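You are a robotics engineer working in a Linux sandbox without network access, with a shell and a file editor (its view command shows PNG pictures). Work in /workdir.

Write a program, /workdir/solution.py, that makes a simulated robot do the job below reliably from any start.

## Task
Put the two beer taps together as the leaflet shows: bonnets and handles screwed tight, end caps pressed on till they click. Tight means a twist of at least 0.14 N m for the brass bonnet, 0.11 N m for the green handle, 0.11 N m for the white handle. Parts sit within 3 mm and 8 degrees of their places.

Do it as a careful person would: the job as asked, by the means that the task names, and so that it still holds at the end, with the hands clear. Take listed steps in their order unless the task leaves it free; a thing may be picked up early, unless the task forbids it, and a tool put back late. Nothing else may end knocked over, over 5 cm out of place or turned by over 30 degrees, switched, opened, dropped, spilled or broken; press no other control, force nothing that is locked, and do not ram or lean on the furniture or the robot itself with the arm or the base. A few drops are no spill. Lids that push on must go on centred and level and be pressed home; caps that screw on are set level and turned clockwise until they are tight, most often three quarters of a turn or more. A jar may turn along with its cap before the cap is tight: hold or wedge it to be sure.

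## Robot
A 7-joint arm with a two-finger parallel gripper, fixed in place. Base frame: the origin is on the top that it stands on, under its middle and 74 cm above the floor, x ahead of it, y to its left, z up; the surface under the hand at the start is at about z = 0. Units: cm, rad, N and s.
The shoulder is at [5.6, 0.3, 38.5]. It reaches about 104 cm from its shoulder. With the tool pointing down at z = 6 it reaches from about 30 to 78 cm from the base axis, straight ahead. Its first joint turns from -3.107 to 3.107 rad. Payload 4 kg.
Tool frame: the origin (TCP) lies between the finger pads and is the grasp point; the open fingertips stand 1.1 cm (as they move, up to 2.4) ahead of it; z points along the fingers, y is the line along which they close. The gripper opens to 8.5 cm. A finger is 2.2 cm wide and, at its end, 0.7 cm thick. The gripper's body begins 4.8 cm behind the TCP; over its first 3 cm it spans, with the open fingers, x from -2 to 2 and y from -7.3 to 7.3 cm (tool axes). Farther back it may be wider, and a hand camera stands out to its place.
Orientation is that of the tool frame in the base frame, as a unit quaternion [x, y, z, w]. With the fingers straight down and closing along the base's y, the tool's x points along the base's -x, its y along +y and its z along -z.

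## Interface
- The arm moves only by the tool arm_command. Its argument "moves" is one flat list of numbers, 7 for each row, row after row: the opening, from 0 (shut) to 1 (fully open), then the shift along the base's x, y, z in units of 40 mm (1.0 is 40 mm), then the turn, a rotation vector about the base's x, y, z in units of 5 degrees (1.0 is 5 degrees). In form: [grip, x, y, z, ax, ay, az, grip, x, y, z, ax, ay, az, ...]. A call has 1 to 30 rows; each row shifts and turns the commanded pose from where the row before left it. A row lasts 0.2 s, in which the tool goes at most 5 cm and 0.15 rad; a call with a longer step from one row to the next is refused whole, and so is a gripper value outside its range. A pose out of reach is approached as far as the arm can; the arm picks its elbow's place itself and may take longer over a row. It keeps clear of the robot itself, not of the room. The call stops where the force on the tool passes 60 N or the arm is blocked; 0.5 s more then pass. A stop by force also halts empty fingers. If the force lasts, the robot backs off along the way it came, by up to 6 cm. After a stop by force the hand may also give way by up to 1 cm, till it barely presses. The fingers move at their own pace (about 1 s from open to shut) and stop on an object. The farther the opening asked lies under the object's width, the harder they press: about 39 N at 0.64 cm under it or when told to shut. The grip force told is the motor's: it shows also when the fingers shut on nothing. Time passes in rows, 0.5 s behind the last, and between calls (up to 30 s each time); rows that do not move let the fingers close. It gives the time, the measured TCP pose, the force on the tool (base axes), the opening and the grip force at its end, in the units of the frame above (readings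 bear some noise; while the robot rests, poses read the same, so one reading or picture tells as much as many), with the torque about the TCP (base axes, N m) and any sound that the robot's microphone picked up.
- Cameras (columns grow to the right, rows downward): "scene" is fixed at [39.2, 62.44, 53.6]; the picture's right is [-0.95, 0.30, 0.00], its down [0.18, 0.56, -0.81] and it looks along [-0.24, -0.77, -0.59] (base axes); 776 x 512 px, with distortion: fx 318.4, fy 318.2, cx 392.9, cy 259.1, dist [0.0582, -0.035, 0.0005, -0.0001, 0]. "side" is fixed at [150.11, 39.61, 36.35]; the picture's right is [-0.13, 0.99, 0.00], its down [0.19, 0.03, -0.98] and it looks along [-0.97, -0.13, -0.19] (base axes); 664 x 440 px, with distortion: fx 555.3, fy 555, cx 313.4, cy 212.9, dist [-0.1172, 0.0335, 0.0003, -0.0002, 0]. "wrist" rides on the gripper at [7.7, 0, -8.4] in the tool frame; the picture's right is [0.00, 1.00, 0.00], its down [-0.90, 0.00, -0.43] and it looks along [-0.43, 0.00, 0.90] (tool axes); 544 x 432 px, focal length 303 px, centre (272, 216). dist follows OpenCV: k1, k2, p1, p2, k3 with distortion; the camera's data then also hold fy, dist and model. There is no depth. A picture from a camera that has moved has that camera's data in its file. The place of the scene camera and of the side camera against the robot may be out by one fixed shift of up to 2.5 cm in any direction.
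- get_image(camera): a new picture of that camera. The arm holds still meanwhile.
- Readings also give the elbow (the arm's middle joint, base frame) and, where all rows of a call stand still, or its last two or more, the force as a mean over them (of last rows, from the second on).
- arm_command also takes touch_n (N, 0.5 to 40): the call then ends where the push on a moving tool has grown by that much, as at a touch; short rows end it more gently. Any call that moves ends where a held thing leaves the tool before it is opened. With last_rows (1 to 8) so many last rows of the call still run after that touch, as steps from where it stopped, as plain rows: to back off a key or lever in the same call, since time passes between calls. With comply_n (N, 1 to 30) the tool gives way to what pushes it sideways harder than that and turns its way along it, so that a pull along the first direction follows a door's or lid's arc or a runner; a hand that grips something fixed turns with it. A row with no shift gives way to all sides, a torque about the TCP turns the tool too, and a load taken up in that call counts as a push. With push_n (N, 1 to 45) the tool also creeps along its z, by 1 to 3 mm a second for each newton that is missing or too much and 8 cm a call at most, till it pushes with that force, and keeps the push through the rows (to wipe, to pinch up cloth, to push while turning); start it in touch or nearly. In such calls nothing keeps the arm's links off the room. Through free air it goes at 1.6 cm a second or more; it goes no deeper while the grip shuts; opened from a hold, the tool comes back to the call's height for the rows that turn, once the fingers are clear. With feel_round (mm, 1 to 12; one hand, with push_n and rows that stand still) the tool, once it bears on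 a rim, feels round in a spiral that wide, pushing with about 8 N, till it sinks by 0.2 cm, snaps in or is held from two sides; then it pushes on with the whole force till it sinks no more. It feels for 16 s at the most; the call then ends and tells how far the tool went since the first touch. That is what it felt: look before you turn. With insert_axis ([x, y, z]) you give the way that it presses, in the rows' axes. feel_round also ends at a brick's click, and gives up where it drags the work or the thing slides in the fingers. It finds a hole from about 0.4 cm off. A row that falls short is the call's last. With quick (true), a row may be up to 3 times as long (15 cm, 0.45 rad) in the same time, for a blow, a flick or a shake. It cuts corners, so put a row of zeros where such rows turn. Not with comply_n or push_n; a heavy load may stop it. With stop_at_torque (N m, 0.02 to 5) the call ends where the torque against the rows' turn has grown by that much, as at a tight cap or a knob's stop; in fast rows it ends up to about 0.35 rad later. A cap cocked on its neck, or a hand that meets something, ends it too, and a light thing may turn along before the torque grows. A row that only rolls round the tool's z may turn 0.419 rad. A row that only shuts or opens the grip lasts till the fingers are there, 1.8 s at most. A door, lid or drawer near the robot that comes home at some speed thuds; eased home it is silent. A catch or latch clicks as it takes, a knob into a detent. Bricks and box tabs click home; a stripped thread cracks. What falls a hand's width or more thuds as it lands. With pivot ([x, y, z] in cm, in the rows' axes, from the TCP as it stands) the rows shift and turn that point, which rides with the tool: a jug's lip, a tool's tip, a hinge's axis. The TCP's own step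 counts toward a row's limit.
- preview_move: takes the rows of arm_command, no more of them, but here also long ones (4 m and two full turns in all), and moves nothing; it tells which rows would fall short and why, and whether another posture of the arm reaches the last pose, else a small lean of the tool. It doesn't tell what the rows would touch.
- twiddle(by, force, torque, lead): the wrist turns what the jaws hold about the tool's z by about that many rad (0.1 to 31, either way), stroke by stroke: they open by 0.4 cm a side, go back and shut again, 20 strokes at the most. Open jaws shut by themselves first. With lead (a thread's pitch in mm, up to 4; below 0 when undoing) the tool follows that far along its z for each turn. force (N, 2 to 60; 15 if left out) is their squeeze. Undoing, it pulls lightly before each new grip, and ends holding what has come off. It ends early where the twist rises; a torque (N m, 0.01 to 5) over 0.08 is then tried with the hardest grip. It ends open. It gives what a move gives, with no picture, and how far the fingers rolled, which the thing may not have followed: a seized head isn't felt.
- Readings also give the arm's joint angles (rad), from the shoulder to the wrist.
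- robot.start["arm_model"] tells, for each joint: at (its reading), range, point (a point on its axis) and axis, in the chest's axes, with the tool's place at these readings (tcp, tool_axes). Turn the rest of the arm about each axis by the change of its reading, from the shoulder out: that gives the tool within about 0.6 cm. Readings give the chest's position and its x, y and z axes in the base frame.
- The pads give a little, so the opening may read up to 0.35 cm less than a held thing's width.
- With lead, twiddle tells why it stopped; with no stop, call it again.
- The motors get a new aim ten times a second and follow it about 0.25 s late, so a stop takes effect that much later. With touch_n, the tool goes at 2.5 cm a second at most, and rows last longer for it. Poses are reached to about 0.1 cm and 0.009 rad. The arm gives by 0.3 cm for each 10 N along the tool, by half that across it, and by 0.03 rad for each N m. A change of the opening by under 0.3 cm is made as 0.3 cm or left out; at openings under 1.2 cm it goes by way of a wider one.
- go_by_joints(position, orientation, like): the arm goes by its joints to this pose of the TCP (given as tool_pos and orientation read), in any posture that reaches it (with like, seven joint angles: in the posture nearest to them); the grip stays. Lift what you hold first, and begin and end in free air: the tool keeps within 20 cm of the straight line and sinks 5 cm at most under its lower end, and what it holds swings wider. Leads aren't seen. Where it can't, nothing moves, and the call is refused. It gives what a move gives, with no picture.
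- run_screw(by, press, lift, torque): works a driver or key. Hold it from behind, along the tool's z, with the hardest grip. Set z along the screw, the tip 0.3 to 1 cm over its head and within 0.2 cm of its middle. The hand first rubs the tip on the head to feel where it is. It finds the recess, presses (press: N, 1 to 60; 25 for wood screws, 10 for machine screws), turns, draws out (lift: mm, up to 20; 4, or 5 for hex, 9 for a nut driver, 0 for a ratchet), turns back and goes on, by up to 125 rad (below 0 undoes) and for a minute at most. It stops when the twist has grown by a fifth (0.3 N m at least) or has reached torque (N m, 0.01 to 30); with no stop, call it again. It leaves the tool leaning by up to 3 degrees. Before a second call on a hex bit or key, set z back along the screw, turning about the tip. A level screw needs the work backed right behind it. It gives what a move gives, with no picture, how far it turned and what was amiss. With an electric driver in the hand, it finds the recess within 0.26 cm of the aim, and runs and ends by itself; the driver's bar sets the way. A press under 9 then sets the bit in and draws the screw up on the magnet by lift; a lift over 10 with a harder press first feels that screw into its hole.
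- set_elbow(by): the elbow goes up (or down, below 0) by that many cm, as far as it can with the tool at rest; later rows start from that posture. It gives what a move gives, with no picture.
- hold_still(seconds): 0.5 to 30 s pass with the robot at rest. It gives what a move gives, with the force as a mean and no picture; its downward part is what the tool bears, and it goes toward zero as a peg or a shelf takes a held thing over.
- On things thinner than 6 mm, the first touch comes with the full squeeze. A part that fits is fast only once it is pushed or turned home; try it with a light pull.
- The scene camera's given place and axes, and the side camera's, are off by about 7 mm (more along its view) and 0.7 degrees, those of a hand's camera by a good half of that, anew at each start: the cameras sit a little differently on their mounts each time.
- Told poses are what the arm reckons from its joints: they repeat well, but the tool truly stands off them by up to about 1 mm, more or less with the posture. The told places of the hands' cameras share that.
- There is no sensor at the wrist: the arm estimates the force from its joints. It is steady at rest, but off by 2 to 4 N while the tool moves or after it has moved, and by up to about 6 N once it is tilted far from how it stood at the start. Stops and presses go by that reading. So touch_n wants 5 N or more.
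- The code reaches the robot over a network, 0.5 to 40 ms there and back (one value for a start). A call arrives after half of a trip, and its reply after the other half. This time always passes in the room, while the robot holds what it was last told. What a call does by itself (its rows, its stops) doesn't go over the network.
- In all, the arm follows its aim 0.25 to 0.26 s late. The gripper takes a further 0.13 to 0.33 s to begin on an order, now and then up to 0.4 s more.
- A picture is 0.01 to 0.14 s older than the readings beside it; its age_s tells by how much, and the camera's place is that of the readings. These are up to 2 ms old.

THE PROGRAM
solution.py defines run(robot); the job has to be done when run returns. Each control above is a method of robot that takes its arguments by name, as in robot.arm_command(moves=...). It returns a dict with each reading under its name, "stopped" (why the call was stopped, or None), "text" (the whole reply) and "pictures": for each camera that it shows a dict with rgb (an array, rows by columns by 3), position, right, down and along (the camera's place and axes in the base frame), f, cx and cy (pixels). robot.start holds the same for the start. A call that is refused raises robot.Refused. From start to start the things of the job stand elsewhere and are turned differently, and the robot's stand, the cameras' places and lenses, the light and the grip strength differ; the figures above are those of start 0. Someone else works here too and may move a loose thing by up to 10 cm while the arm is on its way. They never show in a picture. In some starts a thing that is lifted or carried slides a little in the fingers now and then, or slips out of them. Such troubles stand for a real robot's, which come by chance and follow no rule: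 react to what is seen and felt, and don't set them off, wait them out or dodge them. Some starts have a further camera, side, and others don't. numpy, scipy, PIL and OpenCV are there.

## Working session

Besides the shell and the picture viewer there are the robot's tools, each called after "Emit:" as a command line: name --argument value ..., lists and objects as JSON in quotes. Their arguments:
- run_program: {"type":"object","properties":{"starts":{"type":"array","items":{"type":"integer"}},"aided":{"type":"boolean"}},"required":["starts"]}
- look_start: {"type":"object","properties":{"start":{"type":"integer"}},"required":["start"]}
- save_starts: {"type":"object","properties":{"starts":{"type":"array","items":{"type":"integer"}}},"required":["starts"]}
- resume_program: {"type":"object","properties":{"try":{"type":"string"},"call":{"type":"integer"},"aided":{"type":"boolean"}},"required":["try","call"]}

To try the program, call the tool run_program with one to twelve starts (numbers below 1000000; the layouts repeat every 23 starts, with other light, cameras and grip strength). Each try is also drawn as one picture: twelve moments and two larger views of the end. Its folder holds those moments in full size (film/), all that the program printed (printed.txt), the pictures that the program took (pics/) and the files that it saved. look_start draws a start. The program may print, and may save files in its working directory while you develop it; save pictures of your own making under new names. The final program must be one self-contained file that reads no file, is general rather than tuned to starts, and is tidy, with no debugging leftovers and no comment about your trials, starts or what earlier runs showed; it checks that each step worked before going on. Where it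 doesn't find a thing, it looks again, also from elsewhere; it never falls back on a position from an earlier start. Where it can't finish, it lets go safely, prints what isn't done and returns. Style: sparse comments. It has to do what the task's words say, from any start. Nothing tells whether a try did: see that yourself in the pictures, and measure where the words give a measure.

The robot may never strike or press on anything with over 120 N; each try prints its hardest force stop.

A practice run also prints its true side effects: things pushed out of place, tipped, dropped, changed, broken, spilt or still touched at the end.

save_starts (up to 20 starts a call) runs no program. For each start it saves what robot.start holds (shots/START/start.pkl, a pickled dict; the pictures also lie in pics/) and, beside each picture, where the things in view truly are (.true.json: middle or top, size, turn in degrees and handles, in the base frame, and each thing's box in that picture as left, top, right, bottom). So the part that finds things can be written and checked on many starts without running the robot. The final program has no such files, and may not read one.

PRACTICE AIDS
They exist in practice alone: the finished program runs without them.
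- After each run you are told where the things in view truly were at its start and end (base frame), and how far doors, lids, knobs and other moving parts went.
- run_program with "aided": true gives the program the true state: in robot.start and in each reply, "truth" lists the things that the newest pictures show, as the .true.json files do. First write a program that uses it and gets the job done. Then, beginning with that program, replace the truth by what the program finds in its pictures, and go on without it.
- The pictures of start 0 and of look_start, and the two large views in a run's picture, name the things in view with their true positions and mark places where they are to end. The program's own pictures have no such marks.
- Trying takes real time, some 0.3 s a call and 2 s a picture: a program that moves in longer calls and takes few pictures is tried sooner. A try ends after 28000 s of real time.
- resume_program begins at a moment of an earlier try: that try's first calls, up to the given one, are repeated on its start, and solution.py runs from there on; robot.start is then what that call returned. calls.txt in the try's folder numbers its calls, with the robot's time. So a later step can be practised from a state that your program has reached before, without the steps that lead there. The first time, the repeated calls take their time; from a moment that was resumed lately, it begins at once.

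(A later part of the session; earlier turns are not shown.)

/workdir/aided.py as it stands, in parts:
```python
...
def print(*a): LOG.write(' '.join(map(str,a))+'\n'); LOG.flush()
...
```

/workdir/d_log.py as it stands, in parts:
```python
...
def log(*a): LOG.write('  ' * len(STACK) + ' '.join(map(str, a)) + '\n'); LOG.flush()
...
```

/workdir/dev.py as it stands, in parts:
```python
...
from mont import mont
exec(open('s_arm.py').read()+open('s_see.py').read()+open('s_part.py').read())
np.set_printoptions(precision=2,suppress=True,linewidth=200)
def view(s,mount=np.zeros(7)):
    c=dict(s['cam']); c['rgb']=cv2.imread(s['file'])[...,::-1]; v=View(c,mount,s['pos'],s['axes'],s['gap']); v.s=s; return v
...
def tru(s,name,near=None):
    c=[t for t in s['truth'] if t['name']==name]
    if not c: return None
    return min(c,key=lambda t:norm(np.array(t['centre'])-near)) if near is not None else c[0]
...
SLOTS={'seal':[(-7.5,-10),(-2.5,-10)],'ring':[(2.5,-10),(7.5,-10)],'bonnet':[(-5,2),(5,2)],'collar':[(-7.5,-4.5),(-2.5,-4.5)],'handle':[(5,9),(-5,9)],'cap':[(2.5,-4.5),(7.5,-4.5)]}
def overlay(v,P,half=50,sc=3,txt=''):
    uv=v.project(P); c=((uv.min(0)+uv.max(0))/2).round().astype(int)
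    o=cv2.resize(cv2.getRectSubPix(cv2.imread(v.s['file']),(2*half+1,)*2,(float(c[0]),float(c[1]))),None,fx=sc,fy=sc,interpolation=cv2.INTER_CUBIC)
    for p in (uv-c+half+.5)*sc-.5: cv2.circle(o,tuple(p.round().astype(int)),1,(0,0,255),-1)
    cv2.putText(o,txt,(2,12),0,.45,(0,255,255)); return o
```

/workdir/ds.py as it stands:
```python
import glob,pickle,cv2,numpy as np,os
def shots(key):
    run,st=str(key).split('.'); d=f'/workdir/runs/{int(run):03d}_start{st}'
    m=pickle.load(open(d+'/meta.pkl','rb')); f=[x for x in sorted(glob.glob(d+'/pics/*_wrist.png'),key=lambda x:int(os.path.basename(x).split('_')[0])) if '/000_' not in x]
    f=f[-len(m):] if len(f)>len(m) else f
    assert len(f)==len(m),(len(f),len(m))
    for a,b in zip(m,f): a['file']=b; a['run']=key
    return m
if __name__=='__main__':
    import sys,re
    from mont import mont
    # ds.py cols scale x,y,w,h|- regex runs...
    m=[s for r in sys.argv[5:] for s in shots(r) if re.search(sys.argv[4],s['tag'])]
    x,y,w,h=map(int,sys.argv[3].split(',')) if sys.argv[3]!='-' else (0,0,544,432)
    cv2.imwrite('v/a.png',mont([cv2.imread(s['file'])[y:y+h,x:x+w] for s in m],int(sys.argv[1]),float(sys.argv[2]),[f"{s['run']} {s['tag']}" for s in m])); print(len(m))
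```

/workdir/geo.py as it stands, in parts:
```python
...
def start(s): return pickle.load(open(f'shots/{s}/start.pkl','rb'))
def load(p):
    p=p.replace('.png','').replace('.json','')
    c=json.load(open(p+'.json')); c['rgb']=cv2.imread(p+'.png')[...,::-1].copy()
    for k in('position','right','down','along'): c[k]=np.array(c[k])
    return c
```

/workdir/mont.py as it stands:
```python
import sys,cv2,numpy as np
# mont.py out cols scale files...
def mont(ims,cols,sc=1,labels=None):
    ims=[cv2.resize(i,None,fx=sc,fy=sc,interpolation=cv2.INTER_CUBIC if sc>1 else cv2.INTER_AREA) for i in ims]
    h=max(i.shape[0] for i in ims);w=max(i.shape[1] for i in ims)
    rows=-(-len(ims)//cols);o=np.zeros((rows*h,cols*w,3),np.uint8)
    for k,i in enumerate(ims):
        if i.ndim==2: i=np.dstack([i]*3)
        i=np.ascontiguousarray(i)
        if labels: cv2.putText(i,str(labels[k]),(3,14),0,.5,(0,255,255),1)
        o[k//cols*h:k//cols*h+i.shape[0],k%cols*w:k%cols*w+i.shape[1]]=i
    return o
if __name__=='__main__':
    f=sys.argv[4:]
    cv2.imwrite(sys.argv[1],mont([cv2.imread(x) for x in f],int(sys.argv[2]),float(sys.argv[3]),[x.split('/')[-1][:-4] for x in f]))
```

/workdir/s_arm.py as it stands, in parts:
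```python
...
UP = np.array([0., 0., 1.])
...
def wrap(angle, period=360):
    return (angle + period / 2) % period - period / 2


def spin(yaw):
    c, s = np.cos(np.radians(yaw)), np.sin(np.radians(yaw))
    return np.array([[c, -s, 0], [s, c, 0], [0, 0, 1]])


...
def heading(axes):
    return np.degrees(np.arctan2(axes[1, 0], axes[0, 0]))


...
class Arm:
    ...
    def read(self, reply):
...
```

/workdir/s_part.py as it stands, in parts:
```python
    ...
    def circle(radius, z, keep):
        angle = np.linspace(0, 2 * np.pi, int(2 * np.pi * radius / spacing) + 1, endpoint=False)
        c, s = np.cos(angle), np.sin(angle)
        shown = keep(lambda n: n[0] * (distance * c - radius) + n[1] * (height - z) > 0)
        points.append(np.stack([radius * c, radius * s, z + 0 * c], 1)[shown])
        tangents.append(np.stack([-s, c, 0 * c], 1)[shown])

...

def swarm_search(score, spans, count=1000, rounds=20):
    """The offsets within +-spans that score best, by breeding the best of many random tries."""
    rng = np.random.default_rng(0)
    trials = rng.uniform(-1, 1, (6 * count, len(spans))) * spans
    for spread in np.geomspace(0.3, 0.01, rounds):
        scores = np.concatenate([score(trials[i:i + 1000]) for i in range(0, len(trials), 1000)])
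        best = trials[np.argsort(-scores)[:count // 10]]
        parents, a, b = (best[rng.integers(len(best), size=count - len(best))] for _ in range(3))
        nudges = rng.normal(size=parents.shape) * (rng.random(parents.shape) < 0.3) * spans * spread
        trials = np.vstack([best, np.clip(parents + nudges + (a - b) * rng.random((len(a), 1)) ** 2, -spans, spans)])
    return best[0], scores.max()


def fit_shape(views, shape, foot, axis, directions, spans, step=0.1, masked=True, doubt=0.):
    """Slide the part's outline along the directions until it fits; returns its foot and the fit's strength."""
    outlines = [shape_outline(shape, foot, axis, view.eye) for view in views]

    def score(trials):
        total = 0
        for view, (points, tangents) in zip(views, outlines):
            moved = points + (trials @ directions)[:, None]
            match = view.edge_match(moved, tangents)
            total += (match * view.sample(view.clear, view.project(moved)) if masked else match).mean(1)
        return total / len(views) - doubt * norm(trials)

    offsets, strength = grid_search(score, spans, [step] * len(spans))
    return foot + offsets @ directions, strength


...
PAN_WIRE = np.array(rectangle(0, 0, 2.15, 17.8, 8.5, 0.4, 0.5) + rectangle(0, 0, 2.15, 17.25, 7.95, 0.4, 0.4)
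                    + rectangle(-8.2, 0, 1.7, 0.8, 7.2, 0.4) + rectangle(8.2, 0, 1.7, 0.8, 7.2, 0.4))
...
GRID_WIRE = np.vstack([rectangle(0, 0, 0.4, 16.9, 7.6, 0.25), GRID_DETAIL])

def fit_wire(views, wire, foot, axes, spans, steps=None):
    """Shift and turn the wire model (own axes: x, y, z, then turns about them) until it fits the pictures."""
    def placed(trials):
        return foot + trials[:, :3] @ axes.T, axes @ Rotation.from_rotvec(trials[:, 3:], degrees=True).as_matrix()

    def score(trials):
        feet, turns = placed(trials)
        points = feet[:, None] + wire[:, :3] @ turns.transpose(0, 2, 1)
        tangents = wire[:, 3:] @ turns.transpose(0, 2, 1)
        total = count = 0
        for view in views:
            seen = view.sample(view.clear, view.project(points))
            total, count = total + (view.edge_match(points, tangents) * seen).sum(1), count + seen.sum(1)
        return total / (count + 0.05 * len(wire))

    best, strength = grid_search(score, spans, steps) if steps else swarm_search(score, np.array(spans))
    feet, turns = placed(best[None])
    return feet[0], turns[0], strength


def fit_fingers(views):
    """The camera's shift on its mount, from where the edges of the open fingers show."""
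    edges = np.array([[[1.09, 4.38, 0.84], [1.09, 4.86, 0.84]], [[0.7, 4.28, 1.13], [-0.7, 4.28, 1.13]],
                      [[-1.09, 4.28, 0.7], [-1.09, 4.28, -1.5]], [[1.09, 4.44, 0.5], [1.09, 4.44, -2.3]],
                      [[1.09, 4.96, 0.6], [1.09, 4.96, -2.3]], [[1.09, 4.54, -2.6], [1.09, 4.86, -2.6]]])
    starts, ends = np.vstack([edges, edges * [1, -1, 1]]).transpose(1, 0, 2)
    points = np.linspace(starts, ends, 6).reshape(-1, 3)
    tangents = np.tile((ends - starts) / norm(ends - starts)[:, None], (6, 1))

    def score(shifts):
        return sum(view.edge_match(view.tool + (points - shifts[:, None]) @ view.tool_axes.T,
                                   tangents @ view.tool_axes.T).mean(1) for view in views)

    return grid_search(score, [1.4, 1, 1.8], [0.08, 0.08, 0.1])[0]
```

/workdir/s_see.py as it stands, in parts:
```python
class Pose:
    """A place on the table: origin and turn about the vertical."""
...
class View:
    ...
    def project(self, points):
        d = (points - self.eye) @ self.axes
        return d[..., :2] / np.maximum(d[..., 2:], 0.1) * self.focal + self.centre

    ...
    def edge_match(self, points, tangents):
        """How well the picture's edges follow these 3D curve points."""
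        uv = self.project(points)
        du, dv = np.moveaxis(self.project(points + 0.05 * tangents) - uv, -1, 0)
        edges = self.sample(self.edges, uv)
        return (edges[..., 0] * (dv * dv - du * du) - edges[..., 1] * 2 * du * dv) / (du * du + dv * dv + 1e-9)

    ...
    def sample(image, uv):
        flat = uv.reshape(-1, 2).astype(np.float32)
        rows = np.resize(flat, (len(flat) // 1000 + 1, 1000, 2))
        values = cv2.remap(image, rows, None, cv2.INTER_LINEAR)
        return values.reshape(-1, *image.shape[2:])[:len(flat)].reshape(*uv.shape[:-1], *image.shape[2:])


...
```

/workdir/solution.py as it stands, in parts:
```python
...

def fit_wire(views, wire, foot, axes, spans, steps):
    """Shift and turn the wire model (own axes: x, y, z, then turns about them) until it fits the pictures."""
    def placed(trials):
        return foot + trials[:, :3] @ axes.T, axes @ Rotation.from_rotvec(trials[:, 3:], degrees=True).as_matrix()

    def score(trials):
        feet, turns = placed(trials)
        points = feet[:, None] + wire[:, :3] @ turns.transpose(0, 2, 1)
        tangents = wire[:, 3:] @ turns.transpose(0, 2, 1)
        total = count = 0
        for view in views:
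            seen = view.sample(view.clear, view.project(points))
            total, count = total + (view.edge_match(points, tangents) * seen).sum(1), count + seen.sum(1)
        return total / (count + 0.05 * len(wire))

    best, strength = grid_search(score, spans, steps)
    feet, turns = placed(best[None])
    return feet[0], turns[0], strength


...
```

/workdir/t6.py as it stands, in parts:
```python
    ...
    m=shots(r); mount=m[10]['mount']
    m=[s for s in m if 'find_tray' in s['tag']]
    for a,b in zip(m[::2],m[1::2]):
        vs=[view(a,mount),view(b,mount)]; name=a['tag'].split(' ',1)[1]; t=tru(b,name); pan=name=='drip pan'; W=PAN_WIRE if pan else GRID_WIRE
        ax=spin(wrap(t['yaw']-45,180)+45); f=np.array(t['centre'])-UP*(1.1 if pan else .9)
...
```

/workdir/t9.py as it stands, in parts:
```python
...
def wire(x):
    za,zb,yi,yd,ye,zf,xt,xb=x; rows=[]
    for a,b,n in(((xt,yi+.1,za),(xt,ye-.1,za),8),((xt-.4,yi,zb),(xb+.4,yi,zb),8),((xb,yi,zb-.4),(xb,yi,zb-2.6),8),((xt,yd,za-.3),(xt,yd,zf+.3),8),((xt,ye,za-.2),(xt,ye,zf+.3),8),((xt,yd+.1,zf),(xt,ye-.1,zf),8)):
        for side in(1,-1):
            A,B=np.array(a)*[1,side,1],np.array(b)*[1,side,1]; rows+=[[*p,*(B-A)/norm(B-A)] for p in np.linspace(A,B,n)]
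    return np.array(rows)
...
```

```bash
cd /workdir && cat > t6b.py <<'EOF'
from dev import *
import sys
ims=[]; rng=np.random.default_rng(1)
def cover(vs,W,f,a):
    P=f+W[:,:3]@a.T; T=W[:,3:]@a.T; m=np.array([v.edge_match(P,T) for v in vs]); c=np.array([v.sample(v.clear,v.project(P)) for v in vs])
    return '%.2f/%.2f vis %.2f'%((np.tanh(1.5*m)*c).sum()/c.sum(),((m>.5)*c).sum()/c.sum(),c.mean())
for r in sys.argv[1:]:
    m=shots(r); mount=m[10]['mount']
    m=[s for s in m if 'find_tray' in s['tag']]
    for a,b in zip(m[::2],m[1::2]):
        vs=[view(a,mount),view(b,mount)]; name=a['tag'].split(' ',1)[1]; t=tru(b,name); pan=name=='drip pan'; W=PAN_WIRE if pan else GRID_WIRE
        ax=spin(wrap(t['yaw']-45,180)+45); f=np.array(t['centre'])-UP*(1.1 if pan else .9)
        if r=='27.17': ax=ax@Rotation.from_rotvec([t['tilt'],0,0],degrees=True).as_matrix(); f=np.array(t['centre'])-ax[:,2]*1.1
        f2,a2,sc=fit_wire(vs,W,f,ax,[.2,.2,.2,2,2,1],[.1,.1,.1,1,1,1])
        f3,a3,s3=fit_wire(vs,W,f+ax@[1.5,-2.2,0],spin(heading(ax)),[1.5,1.5,.6,1,1,4],[.2,.2,.3,2,2,2])
        print(r,name,t['tilt'],'true %.2f'%sc,cover(vs,W,f2,a2),'| wrong',(f3-f)@ax,'%.2f'%s3,cover(vs,W,f3,a3))
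        if len(ims)<8 and r!='27.17' and pan: ims+=[overlay(v,f2+W[:,:3]@a2.T,125,1.5) for v in vs]
cv2.imwrite('v/a.png',mont(ims,4))
EOF
python3 t6b.py 27.17 27.12 27.11 27.13 27.14 27.15
```

```text
27.17 drip pan 0 true 1.85 0.91/0.92 vis 0.98 | wrong [ 0.05 -1.64  0.09] 1.17 0.66/0.70 vis 0.98
27.17 drip pan 0 true 1.95 0.93/0.95 vis 0.98 | wrong [ 0.1  -1.69 -0.06] 1.18 0.67/0.70 vis 0.95
27.17 drip pan 0 true 1.96 0.92/0.93 vis 1.00 | wrong [ 0.06 -1.56  0.  ] 1.16 0.67/0.72 vis 0.99
27.17 drip pan 11 true 2.00 0.93/0.94 vis 0.98 | wrong [-0.11 -0.88 -0.62] 1.56 0.83/0.85 vis 1.00
27.17 drip pan 12 true 1.88 0.93/0.95 vis 0.99 | wrong [-0.01 -0.83 -0.42] 1.46 0.83/0.87 vis 0.99
27.17 drip pan 11 true 1.79 0.93/0.95 vis 0.98 | wrong [-0.1  -0.74 -0.72] 1.36 0.83/0.86 vis 0.98
27.17 drip pan 10 true 1.85 0.93/0.95 vis 0.97 | wrong [-0.03 -0.73 -0.53] 1.42 0.84/0.87 vis 0.97
27.17 drip pan 11 true 1.84 0.93/0.94 vis 0.98 | wrong [-0.11 -0.7  -0.92] 1.40 0.82/0.85 vis 0.98
27.17 drip pan 11 true 1.78 0.93/0.95 vis 0.97 | wrong [-0.1  -0.78 -0.7 ] 1.38 0.83/0.88 vis 0.98
27.12 drip pan 0 true 1.43 0.86/0.89 vis 1.00 | wrong [ 0.07 -1.5  -0.07] 0.86 0.60/0.60 vis 1.00
27.12 drip pan 2 true 1.46 0.87/0.91 vis 0.85 | wrong [ 0.06 -0.16 -0.09] 1.46 0.88/0.91 vis 0.85
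27.12 drip pan 2 true 1.48 0.90/0.95 vis 1.00 | wrong [ 0.09 -0.14 -0.15] 1.48 0.90/0.94 vis 1.00
27.12 drip pan 2 true 1.53 0.88/0.89 vis 1.00 | wrong [ 0.09 -0.11 -0.09] 1.53 0.88/0.89 vis 1.00
27.12 drip pan 0 true 1.80 0.93/0.95 vis 1.00 | wrong [ 0.04 -1.61  0.  ] 1.34 0.76/0.85 vis 1.00
27.12 drip grid 0 true 1.47 0.85/0.88 vis 1.00 | wrong [ 0.04 -1.33  0.02] 0.73 0.48/0.53 vis 1.00
27.12 drip grid 0 true 1.67 0.82/0.86 vis 1.00 | wrong [ 0.23 -0.49  0.38] 1.56 0.70/0.75 vis 1.00
27.11 drip pan 0 true 1.66 0.92/0.95 vis 1.00 | wrong [ 0.08 -1.63  0.09] 1.09 0.68/0.74 vis 0.99
27.11 drip pan 0 true 1.50 0.90/0.94 vis 1.00 | wrong [-0.01 -0.05  0.  ] 1.50 0.90/0.94 vis 1.00
27.11 drip grid 0 true 1.24 0.78/0.84 vis 1.00 | wrong [ 0.04 -1.05 -0.02] 0.72 0.47/0.55 vis 1.00
27.11 drip grid 0 true 1.71 0.85/0.89 vis 1.00 | wrong [ 0.05 -0.09 -0.02] 1.71 0.85/0.89 vis 1.00
27.11 drip grid 0 true 1.72 0.85/0.88 vis 1.00 | wrong [ 0.03 -0.14  0.  ] 1.72 0.85/0.88 vis 1.00
27.13 drip pan 0 true 1.62 0.90/0.92 vis 1.00 | wrong [-0.01 -1.38 -0.11] 0.99 0.62/0.62 vis 1.00
27.13 drip pan 2 true 1.78 0.91/0.93 vis 1.00 | wrong [-0.01 -1.54 -0.13] 1.43 0.75/0.83 vis 1.00
27.13 drip pan 0 true 1.92 0.93/0.95 vis 1.00 | wrong [ 0.03 -1.5  -0.11] 1.44 0.77/0.85 vis 1.00
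27.13 drip pan 0 true 1.84 0.92/0.94 vis 1.00 | wrong [-0.01 -1.49 -0.15] 1.37 0.75/0.83 vis 1.00
27.13 drip grid 0 true 1.63 0.84/0.87 vis 1.00 | wrong [ 0.02 -0.91 -0.04] 0.80 0.45/0.48 vis 1.00
27.13 drip grid 0 true 1.72 0.81/0.83 vis 1.00 | wrong [ 0.03 -1.01 -0.04] 0.99 0.53/0.61 vis 1.00
27.13 drip grid 0 true 1.81 0.83/0.85 vis 1.00 | wrong [ 0.49 -0.54  0.83] 1.53 0.67/0.70 vis 0.99
27.14 drip pan 0 true 1.69 0.90/0.94 vis 0.99 | wrong [ 0.09 -1.5   0.04] 1.13 0.70/0.79 vis 0.98
27.14 drip pan 0 true 1.61 0.88/0.90 vis 0.99 | wrong [-0.01 -1.41 -0.04] 1.02 0.67/0.78 vis 0.97
27.14 drip grid 0 true 1.37 0.81/0.84 vis 1.00 | wrong [ 0.03 -0.8  -0.02] 0.74 0.44/0.52 vis 1.00
27.14 drip grid 0 true 1.74 0.83/0.87 vis 1.00 | wrong [ 0.13 -0.86  0.04] 0.92 0.50/0.59 vis 0.99
27.15 drip pan 0 true 1.83 0.93/0.95 vis 1.00 | wrong [ 0.07 -1.63  0.06] 1.20 0.67/0.70 vis 1.00
27.15 drip pan 0 true 2.01 0.94/0.95 vis 1.00 | wrong [ 0.07 -1.7   0.07] 1.41 0.76/0.83 vis 1.00
27.15 drip grid 0 true 1.61 0.84/0.87 vis 1.00 | wrong [ 0.06 -1.32 -0.04] 0.90 0.52/0.55 vis 1.00
27.15 drip grid 0 true 1.65 0.81/0.84 vis 1.00 | wrong [ 0.14 -1.    0.  ] 0.94 0.49/0.60 vis 1.00
27.15 drip grid 0 true 1.82 0.82/0.84 vis 1.00 | wrong [ 0.1  -1.23 -0.06] 1.05 0.54/0.63 vis 1.00
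```

View /workdir/v/a.png

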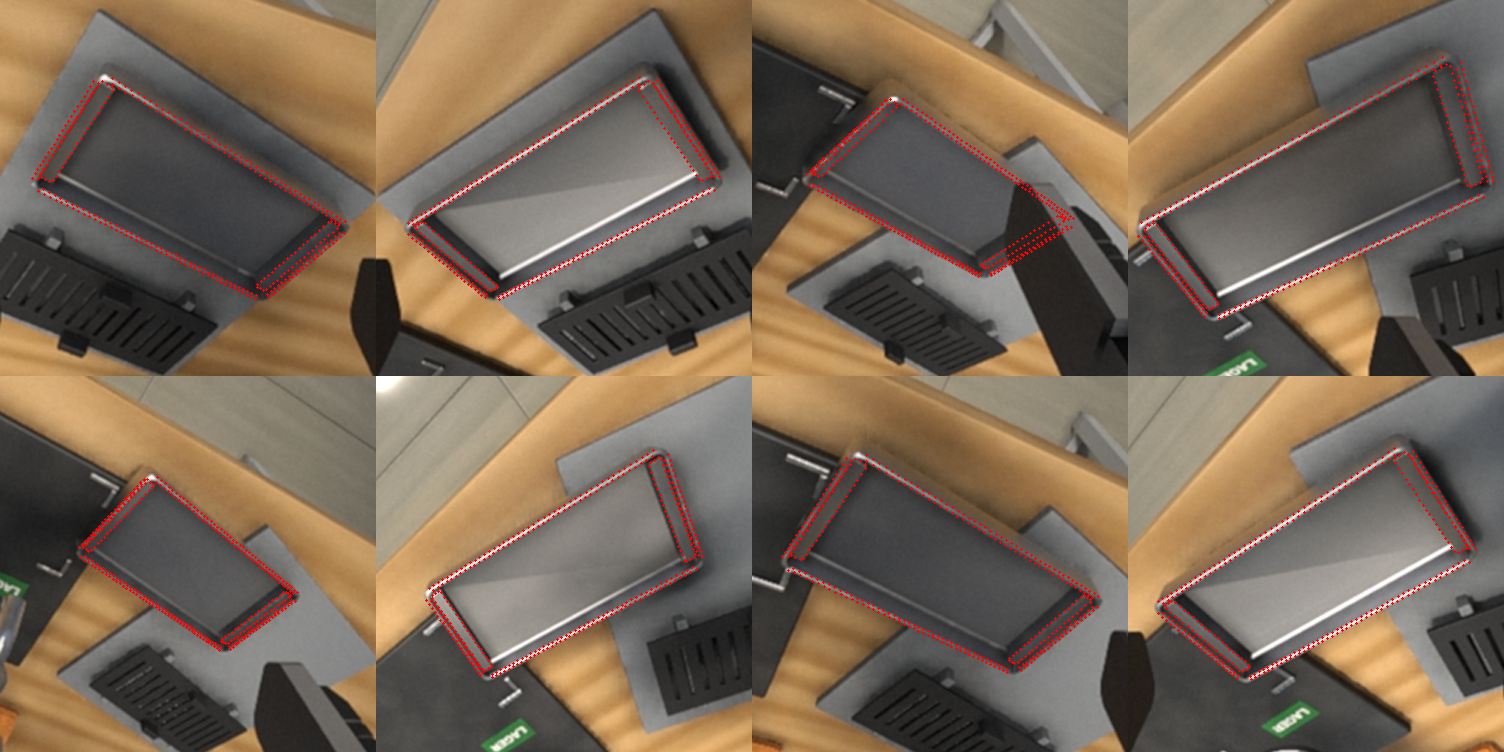

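```bash
cd /workdir && python3 - <<'EOF'
s=open('s_part.py').read()
a=s.index('def swarm_search'); b=s.index('def fit_shape(')
s=s[:a]+s[b:]
s=s.replace("spans, steps=None):","spans, steps):").replace(" if steps else swarm_search(score, np.array(spans))","")
s=s.replace('''            total, count = total + (view.edge_match(points, tangents) * seen).sum(1), count + seen.sum(1)
        return total / (count + 0.05 * len(wire))
''','''            total += (np.tanh(0.6 * view.edge_match(points, tangents)) * seen).sum(1)
            count += seen.sum(1)
        return total / np.maximum(count, 0.85 * len(wire) * len(views))
''')
s=s.replace('''def fit_fingers''','''def find_wire(views, wire, foot, yaw, tiles):
    """Search squares of 8 cm round foot for the wire model, level at first and then tilted."""
    stages = (([4, 4, 1, 0, 0, 9 + 30 * (len(tiles) > 1)], [.4, .4, 1, 1, 1, 3]),
              ([0, 2, 1.5, 16, 0, 0], [1, .2, .25, 2, 1, 1]), ([1.5, 0, .5, 0, 10, 4], [.25, 1, .25, 1, 2, 2]),
              ([.1, .4, .4, 4, 1, 1], [.2, .2, .2, 2, 2, 2]))
    fits = []
    for x in tiles:
        for y in tiles:
            fit = foot + spin(yaw) @ [8 * x, 8 * y, 0], spin(yaw)
            for spans, steps in stages:
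                fit = fit_wire(views, wire[::3], *fit[:2], spans, steps)
            fits.append(fit)
    best = max(fits, key=lambda fit: fit[2] - max(0, -fit[0][2]))
    return fit_wire(views, wire, *best[:2], [.2, .4, .4, 2, 1, 1], [.2, .2, .2, 2, 2, 2])


def fit_fingers''')
open('s_part.py','w').write(s)
EOF
cat > t6.py <<'EOF'
from dev import *
import sys
ims=[]; rng=np.random.default_rng(1); wide=sys.argv[1]=='w'
for r in sys.argv[2:]:
    m=shots(r); mount=m[10]['mount']
    m=[s for s in m if 'find_tray' in s['tag']]
    for a,b in zip(m[::2],m[1::2]):
        vs=[view(a,mount),view(b,mount)]; name=a['tag'].split(' ',1)[1]; t=tru(b,name); pan=name=='drip pan'; W=PAN_WIRE if pan else GRID_WIRE
        ax=spin(wrap(t['yaw']-45,180)+45); f=np.array(t['centre'])-UP*(1.1 if pan else .9)
        g=f+[*rng.uniform(-7,7,2)*(1 if wide else .4),rng.uniform(-.8,.8)]; t0=time.time()
        f2,a2,sc=find_wire(vs,W,g,heading(ax)+rng.uniform(-20,20)*(1 if wide else .3),(-1,0,1) if wide else (0,)); t1=time.time()
        s3=find_wire(vs,W,f+ax@[rng.uniform(-6,6),rng.choice([-7,7]),0],heading(ax),(0,))
        print(r,name,f,(f2-f)@ax,Rotation.from_matrix(ax.T@a2).as_rotvec(degrees=True),'%.2f'%sc,'tilt',t['tilt'],'%.1f'%(t1-t0),'| off',(s3[0]-f)@ax,'%.2f'%s3[2])
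EOF
(python3 t6.py w 27.17 27.12 26.12 > o1.txt &  python3 t6.py n 27.17 27.12 26.12 27.11 27.13 27.14 > o2.txt; wait); cat o1.txt; echo; cat o2.txt
```

```text
27.17 drip pan [ 33.3 -12.    1. ] [ 0.06 -0.1  -0.02] [-0.25 -0.    0.07] 0.75 tilt 0 14.2 | off [ 0.54 11.96 -0.28] 0.46
27.17 drip pan [32.5 -9.1  1. ] [ 0.1  -0.04 -0.07] [ 0.37 -0.38 -0.59] 0.78 tilt 0 13.0 | off [ 0.1  -0.04 -0.06] 0.78
27.17 drip pan [31.7 -8.3  1. ] [ 0.05 -0.04  0.01] [ 0.13 -0.25  0.  ] 0.77 tilt 0 13.0 | off [-1.11  8.45 -0.42] 0.55
27.17 drip pan [30.5 -6.6  1.8] [ 0.    0.16 -0.1 ] [11.12  0.06  0.64] 0.78 tilt 11 13.4 | off [ 0.56 -8.13 -1.4 ] 0.39
27.17 drip pan [29.8 -6.5  1.9] [ 0.07  0.23 -0.12] [12.12  0.01  0.61] 0.77 tilt 12 12.5 | off [ 0.43  9.31 -2.29] 0.54
27.17 drip pan [30.  -6.7  1.8] [-0.04  0.1   0.02] [11.   -0.42  0.27] 0.75 tilt 11 11.6 | off [-1.41 -8.33 -1.13] 0.33
27.17 drip pan [30.2 -7.   1.8] [0.04 0.15 0.02] [10.   -0.57  0.34] 0.76 tilt 10 13.5 | off [-0.86  9.39 -1.97] 0.59
27.17 drip pan [30.4 -7.2  1.8] [ 0.01  0.17 -0.08] [11.25  0.16  0.09] 0.76 tilt 11 13.1 | off [ 0.45 -7.27 -3.7 ] 0.37
27.17 drip pan [30.5 -7.2  1.8] [ 0.04  0.18 -0.08] [10.75 -0.03  0.48] 0.75 tilt 11 12.8 | off [-0.68  9.09 -1.46] 0.57
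27.12 drip pan [ 30.9 -16.4   1. ] [ 0.08 -0.03 -0.05] [ 0.13  0.25 -0.03] 0.65 tilt 0 12.3 | off [-1.42 10.32  1.04] 0.40
27.12 drip pan [41.8 -9.8  1.4] [ 0.06 -0.14 -0.12] [-0.08 -2.25  0.62] 0.66 tilt 2 12.2 | off [-5.25  8.92  1.87] 0.39
27.12 drip pan [41.8 -9.8  1.4] [ 0.09 -0.14 -0.13] [-0.34 -2.39  0.64] 0.68 tilt 2 11.6 | off [-0.01 -8.11 -0.83] 0.19
27.12 drip pan [41.8 -9.8  1.4] [-0.11  0.18 -0.56] [ 1.25 -0.36  1.36] 0.63 tilt 2 11.9 | off [-0.08 -0.53 -0.95] 0.60
27.12 drip pan [53.4  4.   1.2] [ 0.01 -0.04 -0.  ] [-0.13  0.37  0.79] 0.75 tilt 0 13.5 | off [  0.5  -10.12  -0.14] 0.26
27.12 drip grid [25.1 -5.3  2.2] [ 0.07 -0.2   0.07] [ 0.63  0.12 -0.21] 0.66 tilt 0 15.6 | off [-0.02  6.98  0.19] 0.16
27.12 drip grid [53.3  4.1  2.9] [ 0.09 -0.26  0.06] [2.62 0.27 0.7 ] 0.67 tilt 0 15.1 | off [0.66 8.07 0.69] 0.19
26.12 drip pan [ 30.9 -16.4   1. ] [ 0.11 -0.02 -0.08] [ 0.12  0.38 -0.11] 0.66 tilt 0 12.9 | off [-0.08 12.06 -0.72] 0.49
26.12 drip pan [53.3  3.8  1.2] [ 0.09 -0.02 -0.07] [0.12 0.25 0.2 ] 0.76 tilt 0 13.3 | off [ 0.46 -0.81  0.99] 0.56
26.12 drip grid [25.1 -5.3  2.2] [ 0.1  -0.15 -0.  ] [ 0.88 -0.   -0.5 ] 0.66 tilt 0 14.7 | off [-0.54 -7.7  -0.17] 0.15
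26.12 drip grid [53.6  4.   3.2] [ 0.05 -0.2  -0.01] [ 1.76 -1.35 -0.25] 0.69 tilt 2 13.4 | off [-2.76  5.75  2.56] 0.21
26.12 drip grid [53.7  3.8  2.9] [-2.39  0.    0.08] [ 2.63 -0.35  0.51] 0.53 tilt 0 13.9 | off [0.29 8.75 0.45] 0.20
26.12 drip grid [53.3  4.2  2.9] [ 0.08 -0.21  0.03] [ 1.88 -0.37  0.56] 0.69 tilt 0 13.5 | off [ 2.74 -0.22  0.22] 0.47

27.17 drip pan [ 33.3 -12.    1. ] [ 0.05 -0.16  0.06] [-0.75  0.25  0.26] 0.75 tilt 0 1.1 | off [ 0.54 11.96 -0.28] 0.46
27.17 drip pan [32.5 -9.1  1. ] [ 0.1  -0.04 -0.06] [ 0.37 -0.38 -0.54] 0.78 tilt 0 0.9 | off [ 0.1  -0.04 -0.06] 0.78
27.17 drip pan [31.7 -8.3  1. ] [ 0.05 -0.02 -0.01] [ 0.25 -0.25  0.01] 0.77 tilt 0 0.9 | off [-1.11  8.45 -0.42] 0.55
27.17 drip pan [30.5 -6.6  1.8] [ 0.    0.16 -0.1 ] [11.13 -0.04  0.62] 0.78 tilt 11 1.0 | off [ 0.56 -8.13 -1.4 ] 0.39
27.17 drip pan [29.8 -6.5  1.9] [0.03 0.11 0.04] [11.25  0.75  0.9 ] 0.75 tilt 12 0.9 | off [ 0.43  9.31 -2.29] 0.54
27.17 drip pan [30.  -6.7  1.8] [-0.04  0.11  0.  ] [11.   -0.38  0.28] 0.75 tilt 11 0.9 | off [-1.41 -8.33 -1.13] 0.33
27.17 drip pan [30.2 -7.   1.8] [0.03 0.13 0.03] [ 9.88 -0.63  0.28] 0.76 tilt 10 1.0 | off [-0.86  9.39 -1.97] 0.59
27.17 drip pan [30.4 -7.2  1.8] [-0.03  0.07  0.04] [10.25  0.76  0.25] 0.74 tilt 11 1.0 | off [ 0.45 -7.27 -3.7 ] 0.37
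27.17 drip pan [30.5 -7.2  1.8] [ 0.05  0.17 -0.08] [10.62 -0.01  0.4 ] 0.75 tilt 11 0.9 | off [-0.68  9.09 -1.46] 0.57
27.12 drip pan [ 30.9 -16.4   1. ] [ 0.08 -0.04 -0.05] [0.13 0.25 0.  ] 0.65 tilt 0 1.1 | off [-1.42 10.32  1.04] 0.40
27.12 drip pan [41.8 -9.8  1.4] [ 0.05 -0.14 -0.12] [-0.07 -2.25  0.64] 0.66 tilt 2 1.1 | off [-5.25  8.92  1.87] 0.39
27.12 drip pan [41.8 -9.8  1.4] [ 0.08 -0.14 -0.14] [-0.46 -2.39  0.62] 0.68 tilt 2 1.0 | off [-0.01 -8.11 -0.83] 0.19
27.12 drip pan [41.8 -9.8  1.4] [ 0.09 -0.11 -0.1 ] [ 0.04 -2.5   0.56] 0.68 tilt 2 1.0 | off [-0.08 -0.53 -0.95] 0.60
27.12 drip pan [53.4  4.   1.2] [-0.   -0.02 -0.01] [-0.    0.5   0.92] 0.75 tilt 0 1.0 | off [  0.5  -10.12  -0.14] 0.26
27.12 drip grid [25.1 -5.3  2.2] [ 0.06 -0.2   0.06] [ 0.75  0.12 -0.2 ] 0.66 tilt 0 1.3 | off [-0.02  6.98  0.19] 0.16
27.12 drip grid [53.3  4.1  2.9] [ 0.08 -0.25  0.06] [2.75 0.28 0.76] 0.67 tilt 0 1.6 | off [0.66 8.07 0.69] 0.19
26.12 drip pan [ 30.9 -16.4   1. ] [ 0.1  -0.02 -0.09] [ 0.12  0.38 -0.11] 0.66 tilt 0 1.0 | off [-0.08 12.06 -0.72] 0.49
26.12 drip pan [53.3  3.8  1.2] [ 0.09 -0.02 -0.08] [0.12 0.25 0.22] 0.76 tilt 0 1.0 | off [ 0.46 -0.81  0.99] 0.56
26.12 drip grid [25.1 -5.3  2.2] [ 0.1  -0.14 -0.01] [ 1.   -0.   -0.47] 0.66 tilt 0 1.1 | off [-0.54 -7.7  -0.17] 0.15
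26.12 drip grid [53.6  4.   3.2] [-1.11 -0.15 -0.08] [ 2.01 -2.23 -0.62] 0.58 tilt 2 1.7 | off [-2.76  5.75  2.56] 0.21
26.12 drip grid [53.7  3.8  2.9] [0.04 0.09 0.02] [ 0.88 -0.37  0.47] 0.67 tilt 0 1.8 | off [0.29 8.75 0.45] 0.20
26.12 drip grid [53.3  4.2  2.9] [ 0.07 -0.08  0.01] [-1.12 -0.38  0.53] 0.68 tilt 0 1.4 | off [ 2.74 -0.22  0.22] 0.47
27.11 drip pan [ 34.3 -14.1   1. ] [ 0.06 -0.17  0.09] [-0.13  0.5   0.44] 0.73 tilt 0 0.9 | off [-0.01 -0.69 -0.77] 0.63
27.11 drip pan [50.9  5.7  1.2] [-0.    0.07 -0.11] [ 0.   -0.25  0.51] 0.67 tilt 0 1.0 | off [-0.04 -0.85 -0.36] 0.59
27.11 drip grid [24.1 -6.9  2.2] [ 0.04 -0.12 -0.05] [1.25 0.12 0.24] 0.58 tilt 0 1.2 | off [-2.05 -7.75 -0.34] 0.14
27.11 drip grid [50.9  5.7  2.9] [ 0.05 -0.1  -0.02] [ 2.75 -0.37 -0.08] 0.70 tilt 0 1.0 | off [0.13 7.55 1.24] 0.20
27.11 drip grid [50.9  5.7  2.9] [ 0.03 -0.14 -0.  ] [ 2.5  -0.36  0.16] 0.70 tilt 0 1.1 | off [-0.2   7.82  1.14] 0.20
27.13 drip pan [ 32.4 -14.5   1. ] [-0.03  0.09 -0.1 ] [-0.    0.37  0.92] 0.71 tilt 0 1.2 | off [2.03 9.38 1.94] 0.45
27.13 drip pan [55.5  5.7  1.5] [-0.    0.05 -0.12] [ 0.25  1.62 -0.44] 0.73 tilt 2 1.0 | off [ 0.01  0.04 -0.13] 0.73
27.13 drip pan [55.5  5.8  1.2] [ 0.    0.05 -0.11] [0.12 0.13 0.64] 0.77 tilt 0 0.8 | off [-0.05  8.99  0.29] 0.40
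27.13 drip pan [55.4  5.9  1.2] [-0.01  0.07 -0.14] [ 0.37  0.13 -0.15] 0.75 tilt 0 0.9 | off [ 1.1  10.39 -0.98] 0.34
27.13 drip grid [24.2 -5.   2.2] [ 0.02 -0.08  0.01] [0.62 0.   0.58] 0.68 tilt 0 1.0 | off [3.27 9.66 1.53] 0.16
27.13 drip grid [55.6  5.8  2.9] [ 0.02  0.07 -0.03] [ 3.37 -0.1  -0.39] 0.68 tilt 0 1.3 | off [0.47 8.63 0.49] 0.21
27.13 drip grid [55.5  5.9  2.9] [-0.08  0.14 -0.06] [-0.12  0.5   0.08] 0.70 tilt 0 1.1 | off [ 6.3  -1.76  1.16] 0.29
27.14 drip pan [ 35.9 -15.2   1. ] [ 0.08 -0.07  0.02] [-0.37  0.5   0.3 ] 0.72 tilt 0 0.9 | off [ 0.08 -0.06  0.02] 0.72
27.14 drip pan [52.1  6.5  1.2] [-0.04  0.05 -0.03] [ 0.   -0.38 -0.1 ] 0.69 tilt 0 1.0 | off [0.06 0.04 0.06] 0.69
27.14 drip grid [26.1 -7.4  2.2] [ 0.04 -0.11 -0.01] [ 0.88 -0.25 -0.35] 0.62 tilt 0 1.4 | off [0.15 6.97 0.23] 0.17
27.14 drip grid [52.2  6.5  2.9] [ 0.11 -0.    0.05] [2.12 0.26 0.46] 0.69 tilt 0 1.9 | off [0.44 8.28 0.87] 0.20
```

```bash
cd /workdir && python3 - <<'EOF'
s=open('s_part.py').read()
s=s.replace('''    return fit_wire(views, wire, *best[:2], [.2, .4, .4, 2, 1, 1], [.2, .2, .2, 2, 2, 2])
''','''    best = fit_wire(views, wire, *best[:2], [2.6, .4, .2, 0, 2, 1], [.2, .2, .2, 1, 2, 2])
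    return fit_wire(views, wire, *best[:2], [.1, .6, .6, 4, 1, 1], [.2, .2, .2, 2, 2, 2])
''')
open('s_part.py','w').write(s)
EOF
sed -i "s/^        s3=find_wire.*//; s/,'| off'.*/)/" t6.py
(python3 t6.py w 27.12 26.12 > o1.txt &  python3 t6.py n 27.17 27.12 26.12 27.11 27.13 27.14 27.15 27.16 27.18 26.10 26.11 > o2.txt; wait); cut -c1-120 o1.txt; echo; python3 - <<'EOF'
import re,numpy as np
for l in open('/workdir/o2.txt'):
    v=[np.array(x.split(),float) for x in re.findall(r'\[([^]]*)\]',l)]
    if abs(v[1]).max()>0.22 or float(l.split()[-4])<0.6: print(l.strip())
print(len(open('/workdir/o2.txt').readlines()))
EOF
```

```text
27.12 drip pan [ 30.9 -16.4   1. ] [ 0.08 -0.03 -0.06] [0.13 0.25 0.01] 0.65 tilt 0 12.1
27.12 drip pan [41.8 -9.8  1.4] [ 0.05 -0.14 -0.12] [-0.08 -2.25  0.68] 0.66 tilt 2 10.8
27.12 drip pan [41.8 -9.8  1.4] [ 0.09 -0.14 -0.14] [-0.46 -2.37  0.68] 0.68 tilt 2 11.5
27.12 drip pan [41.8 -9.8  1.4] [-0.11  0.19 -0.56] [ 1.38 -0.36  1.39] 0.63 tilt 2 10.8
27.12 drip pan [53.4  4.   1.2] [ 0.01 -0.03 -0.01] [-0.13  0.37  0.74] 0.75 tilt 0 10.7
27.12 drip grid [25.1 -5.3  2.2] [ 0.06 -0.2   0.06] [ 0.75 -0.   -0.27] 0.66 tilt 0 12.3
27.12 drip grid [53.3  4.1  2.9] [ 0.66 -0.84  0.97] [-0.49 -0.5   0.33] 0.55 tilt 0 12.8
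26.12 drip pan [ 30.9 -16.4   1. ] [ 0.11 -0.02 -0.09] [ 0.13  0.37 -0.05] 0.66 tilt 0 9.7
26.12 drip pan [53.3  3.8  1.2] [ 0.09 -0.02 -0.07] [0.12 0.25 0.19] 0.76 tilt 0 10.8
26.12 drip grid [25.1 -5.3  2.2] [ 0.1  -0.16 -0.01] [ 0.87 -0.   -0.44] 0.66 tilt 0 12.1
26.12 drip grid [53.6  4.   3.2] [ 0.05 -0.2  -0.01] [ 1.88 -1.35 -0.26] 0.69 tilt 2 12.2
26.12 drip grid [53.7  3.8  2.9] [0.04 0.09 0.02] [ 0.88 -0.36  0.49] 0.67 tilt 0 13.7
26.12 drip grid [53.3  4.2  2.9] [ 0.08 -0.08  0.01] [-1.   -0.38  0.55] 0.68 tilt 0 13.1

27.12 drip pan [41.8 -9.8  1.4] [-0.11  0.16 -0.56] [ 0.88 -0.36  1.32] 0.63 tilt 2 0.9
27.12 drip grid [53.3  4.1  2.9] [ 0.09 -0.26  0.06] [2.62 0.27 0.64] 0.67 tilt 0 1.2
26.12 drip grid [25.1 -5.3  2.2] [-0.45  0.38 -0.86] [ 4.13  0.49 -0.25] 0.50 tilt 0 1.1
27.11 drip grid [24.1 -6.9  2.2] [ 0.04 -0.12 -0.05] [1.25 0.13 0.2 ] 0.58 tilt 0 1.3
27.16 drip grid [51.2  8.1  2.9] [-0.53 -0.73  1.01] [-0.39  1.37  1.38] 0.57 tilt 0 1.2
26.11 drip grid [24.1 -6.9  2.2] [ 0.04 -0.1  -0.1 ] [1.37 0.13 0.24] 0.59 tilt 0 1.3
26.11 drip grid [51.2  5.6  2.9] [-0.31 -0.32  0.73] [-0.38  2.25  1.41] 0.55 tilt 0 1.1
69
```

```bash
cd /workdir && python3 ds.py 3 0.95 - sweep 27.14
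```

```text
6
```

View /workdir/v/a.png

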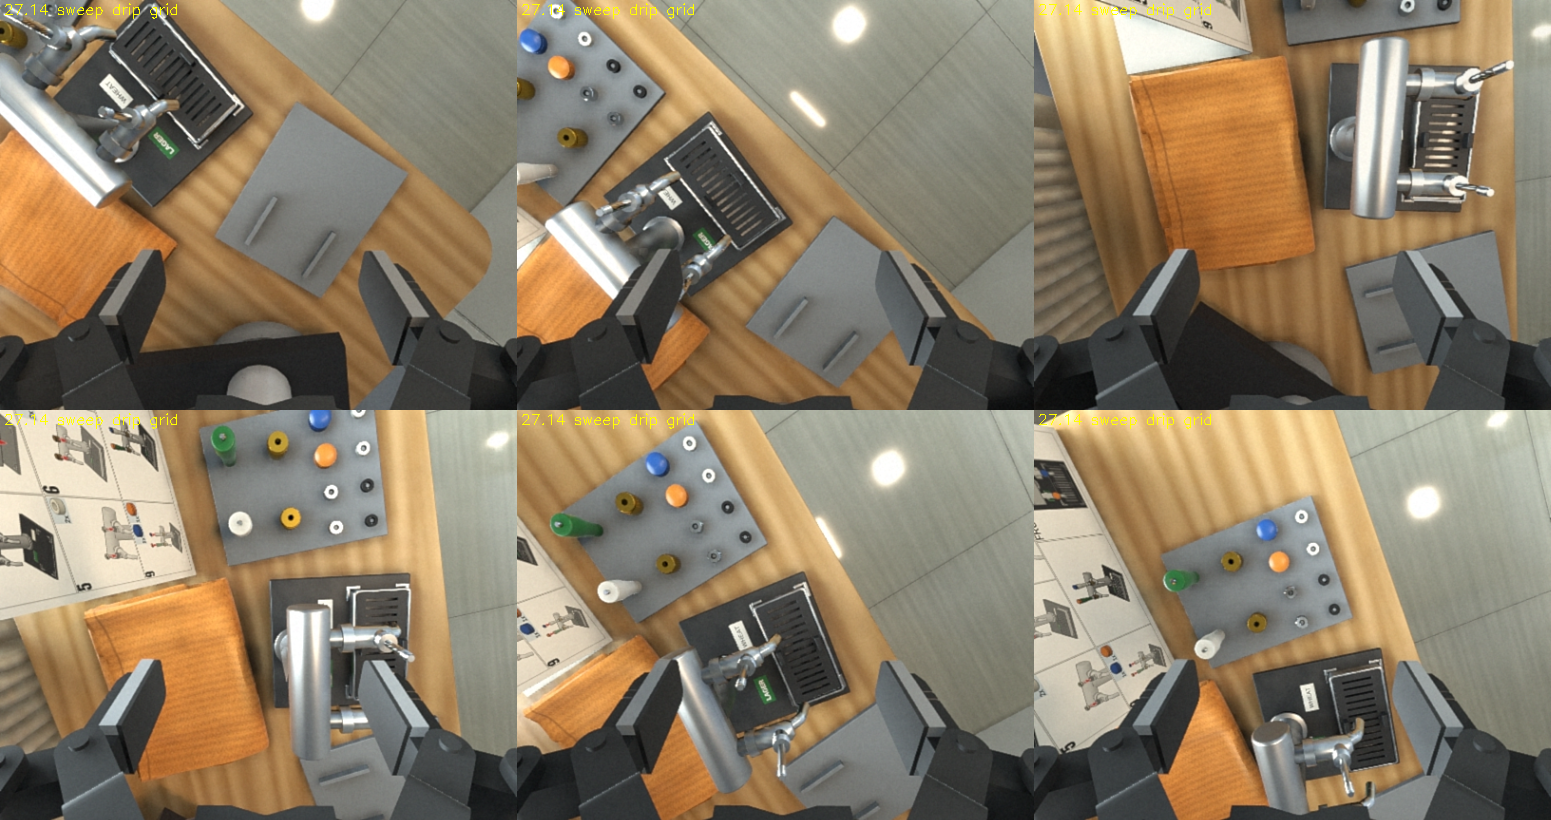

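```bash
cd /workdir && python3 - <<'EOF'
s=open('s_part.py').read()
s=s.replace('''    best = fit_wire(views, wire, *best[:2], [2.6, .4, .2, 0, 2, 1], [.2, .2, .2, 1, 2, 2])
    return fit_wire(views, wire, *best[:2], [.1, .6, .6, 4, 1, 1], [.2, .2, .2, 2, 2, 2])
''','''    best = fit_wire(views, wire, *best[:2], [2.6, 1, 1.2, 1, 1, 1], [.2, .2, .2, 2, 2, 2])
    return fit_wire(views, wire, *best[:2], [.2, .4, .6, 4, 2, 1], [.2, .2, .2, 2, 2, 2])
''')
open('s_part.py','w').write(s)
EOF
cat > t6s.py <<'EOF'
import re,numpy as np,sys
n=0
for f in sys.argv[1:]:
  for l in open(f):
    v=[np.array(x.split(),float) for x in re.findall(r'\[([^]]*)\]',l)]; n+=1
    if abs(v[1]).max()>0.22 or float(l.split()[-4])<0.6: print(l.strip())
print(n,l)
EOF
(python3 t6.py n 27.17 27.12 26.12 27.11 27.13 27.14 27.15 27.16 27.18 26.10 26.11 > o2.txt & python3 t6.py n 26.0 26.11 26.10 27.18 27.16 27.15 27.14 27.13 27.11 26.12 27.12 27.17 > o1.txt; wait); python3 t6s.py o1.txt o2.txt
```

```text
26.0 drip pan [53.2  8.3  1.5] [-0.24 -0.02 -0.12] [0.51 2.07 0.5 ] 0.73 tilt 2 1.8
26.0 drip pan [53.4  8.5  1.2] [-0.09  0.18 -0.25] [ 1.38  0.25 -0.29] 0.74 tilt 0 1.6
26.11 drip grid [24.1 -6.9  2.2] [ 0.04 -0.11 -0.1 ] [1.25 0.13 0.19] 0.59 tilt 0 1.9
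27.11 drip grid [24.1 -6.9  2.2] [ 0.04 -0.11 -0.06] [1.37 0.12 0.2 ] 0.58 tilt 0 1.9
27.12 drip pan [41.8 -9.8  1.4] [-0.1   0.19 -0.56] [ 1.38 -0.36  1.44] 0.63 tilt 2 1.6
27.12 drip grid [53.3  4.1  2.9] [ 0.09 -0.26  0.06] [2.75 0.27 0.64] 0.67 tilt 0 1.8
27.11 drip grid [24.1 -6.9  2.2] [ 0.04 -0.12 -0.05] [1.25 0.12 0.21] 0.58 tilt 0 1.8
26.11 drip grid [24.1 -6.9  2.2] [ 0.04 -0.1  -0.1 ] [1.37 0.13 0.24] 0.59 tilt 0 1.6
145 26.11 drip grid [51.2  5.6  2.9] [ 0.02  0.11 -0.01] [ 1.13 -0.35  0.13] 0.69 tilt 0 1.6
```

```bash
cd /workdir && cat > t11.py <<'EOF'
from dev import *
m=shots('27.14'); L=open('runs/027_start14/log.txt').read()
P=[Pose(*map(float,x)) for x in re.findall(r'P\(([-\d.]+) ([-\d.]+) ([-\d.]+)\)',[l for l in L.split('\n') if l.startswith('survey')][0])]
T,B,D=P
ims=[]
for s in [s for s in m if 'pick' in s['tag']][-2:]+[s for s in m if 'sweep' in s['tag']][:1]+[s for s in m if 'look_at_held' in s['tag']][-1:]:
    v=view(s,s['mount']); im=cv2.resize(cv2.imread(s['file']),None,fx=1.8,fy=1.8,interpolation=cv2.INTER_CUBIC)
    def dot(p,c):
        uv=(v.project(p)+.5)*1.8-.5; cv2.circle(im,tuple(uv.round().astype(int)),1,c,-1)
    for k in SLOTS:
        for sl in SLOTS[k]:
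            for z,c in ((1,(0,0,255)),(2,(0,255,255)),(3,(255,0,0))): dot(B(*sl,z),c)
    for x in (-4.5,4.5):
        for y in (1.5,10.5): dot(D(x,y,2.2),(0,0,255))
    ims.append(im)
cv2.imwrite('v/a.png',mont(ims,2))
import pickle; st=pickle.load(open('shots/0/start.pkl','rb')); print([j['range'] for j in st['arm_model']['joints']] if 'joints' in st['arm_model'] else st['arm_model'])
EOF
python3 t11.py
```

```text
{'at': [-2.26893, -0.68539, -1.38614, 1.71828, -0.67195, 1.57237, -2.20784], 'range': [[-3.05433, 3.05433], [-2.19911, 2.19911], [-3.05433, 3.05433], [0.03491, 2.53073], [-3.05433, 3.05433], [-2.04204, 2.04204], [-3.05433, 3.05433]], 'point': [[6.0, 0.0, -12.83], [5.59, 0.35, 0.0], [13.66, 10.96, 16.29], [22.62, 21.46, 32.18], [35.42, 4.99, 31.81], [41.73, -3.51, 31.82], [41.75, -3.49, 15.07]], 'axis': [[0.0, 0.0, 1.0], [0.766, -0.6428, 0.0], [-0.4069, -0.4849, -0.7741], [0.6298, 0.4649, -0.6223], [-0.5947, 0.804, -0.0012], [0.804, 0.5947, 0.0003], [0.0, -0.0005, 1.0]], 'slides': [False, False, False, False, False, False, False], 'tcp': [41.75, -3.49, 0.87], 'tool_axes': [[-1.0, 0.0002, 0.0], [0.0002, 1.0, 0.0005], [0.0, 0.0005, -1.0]]}
```

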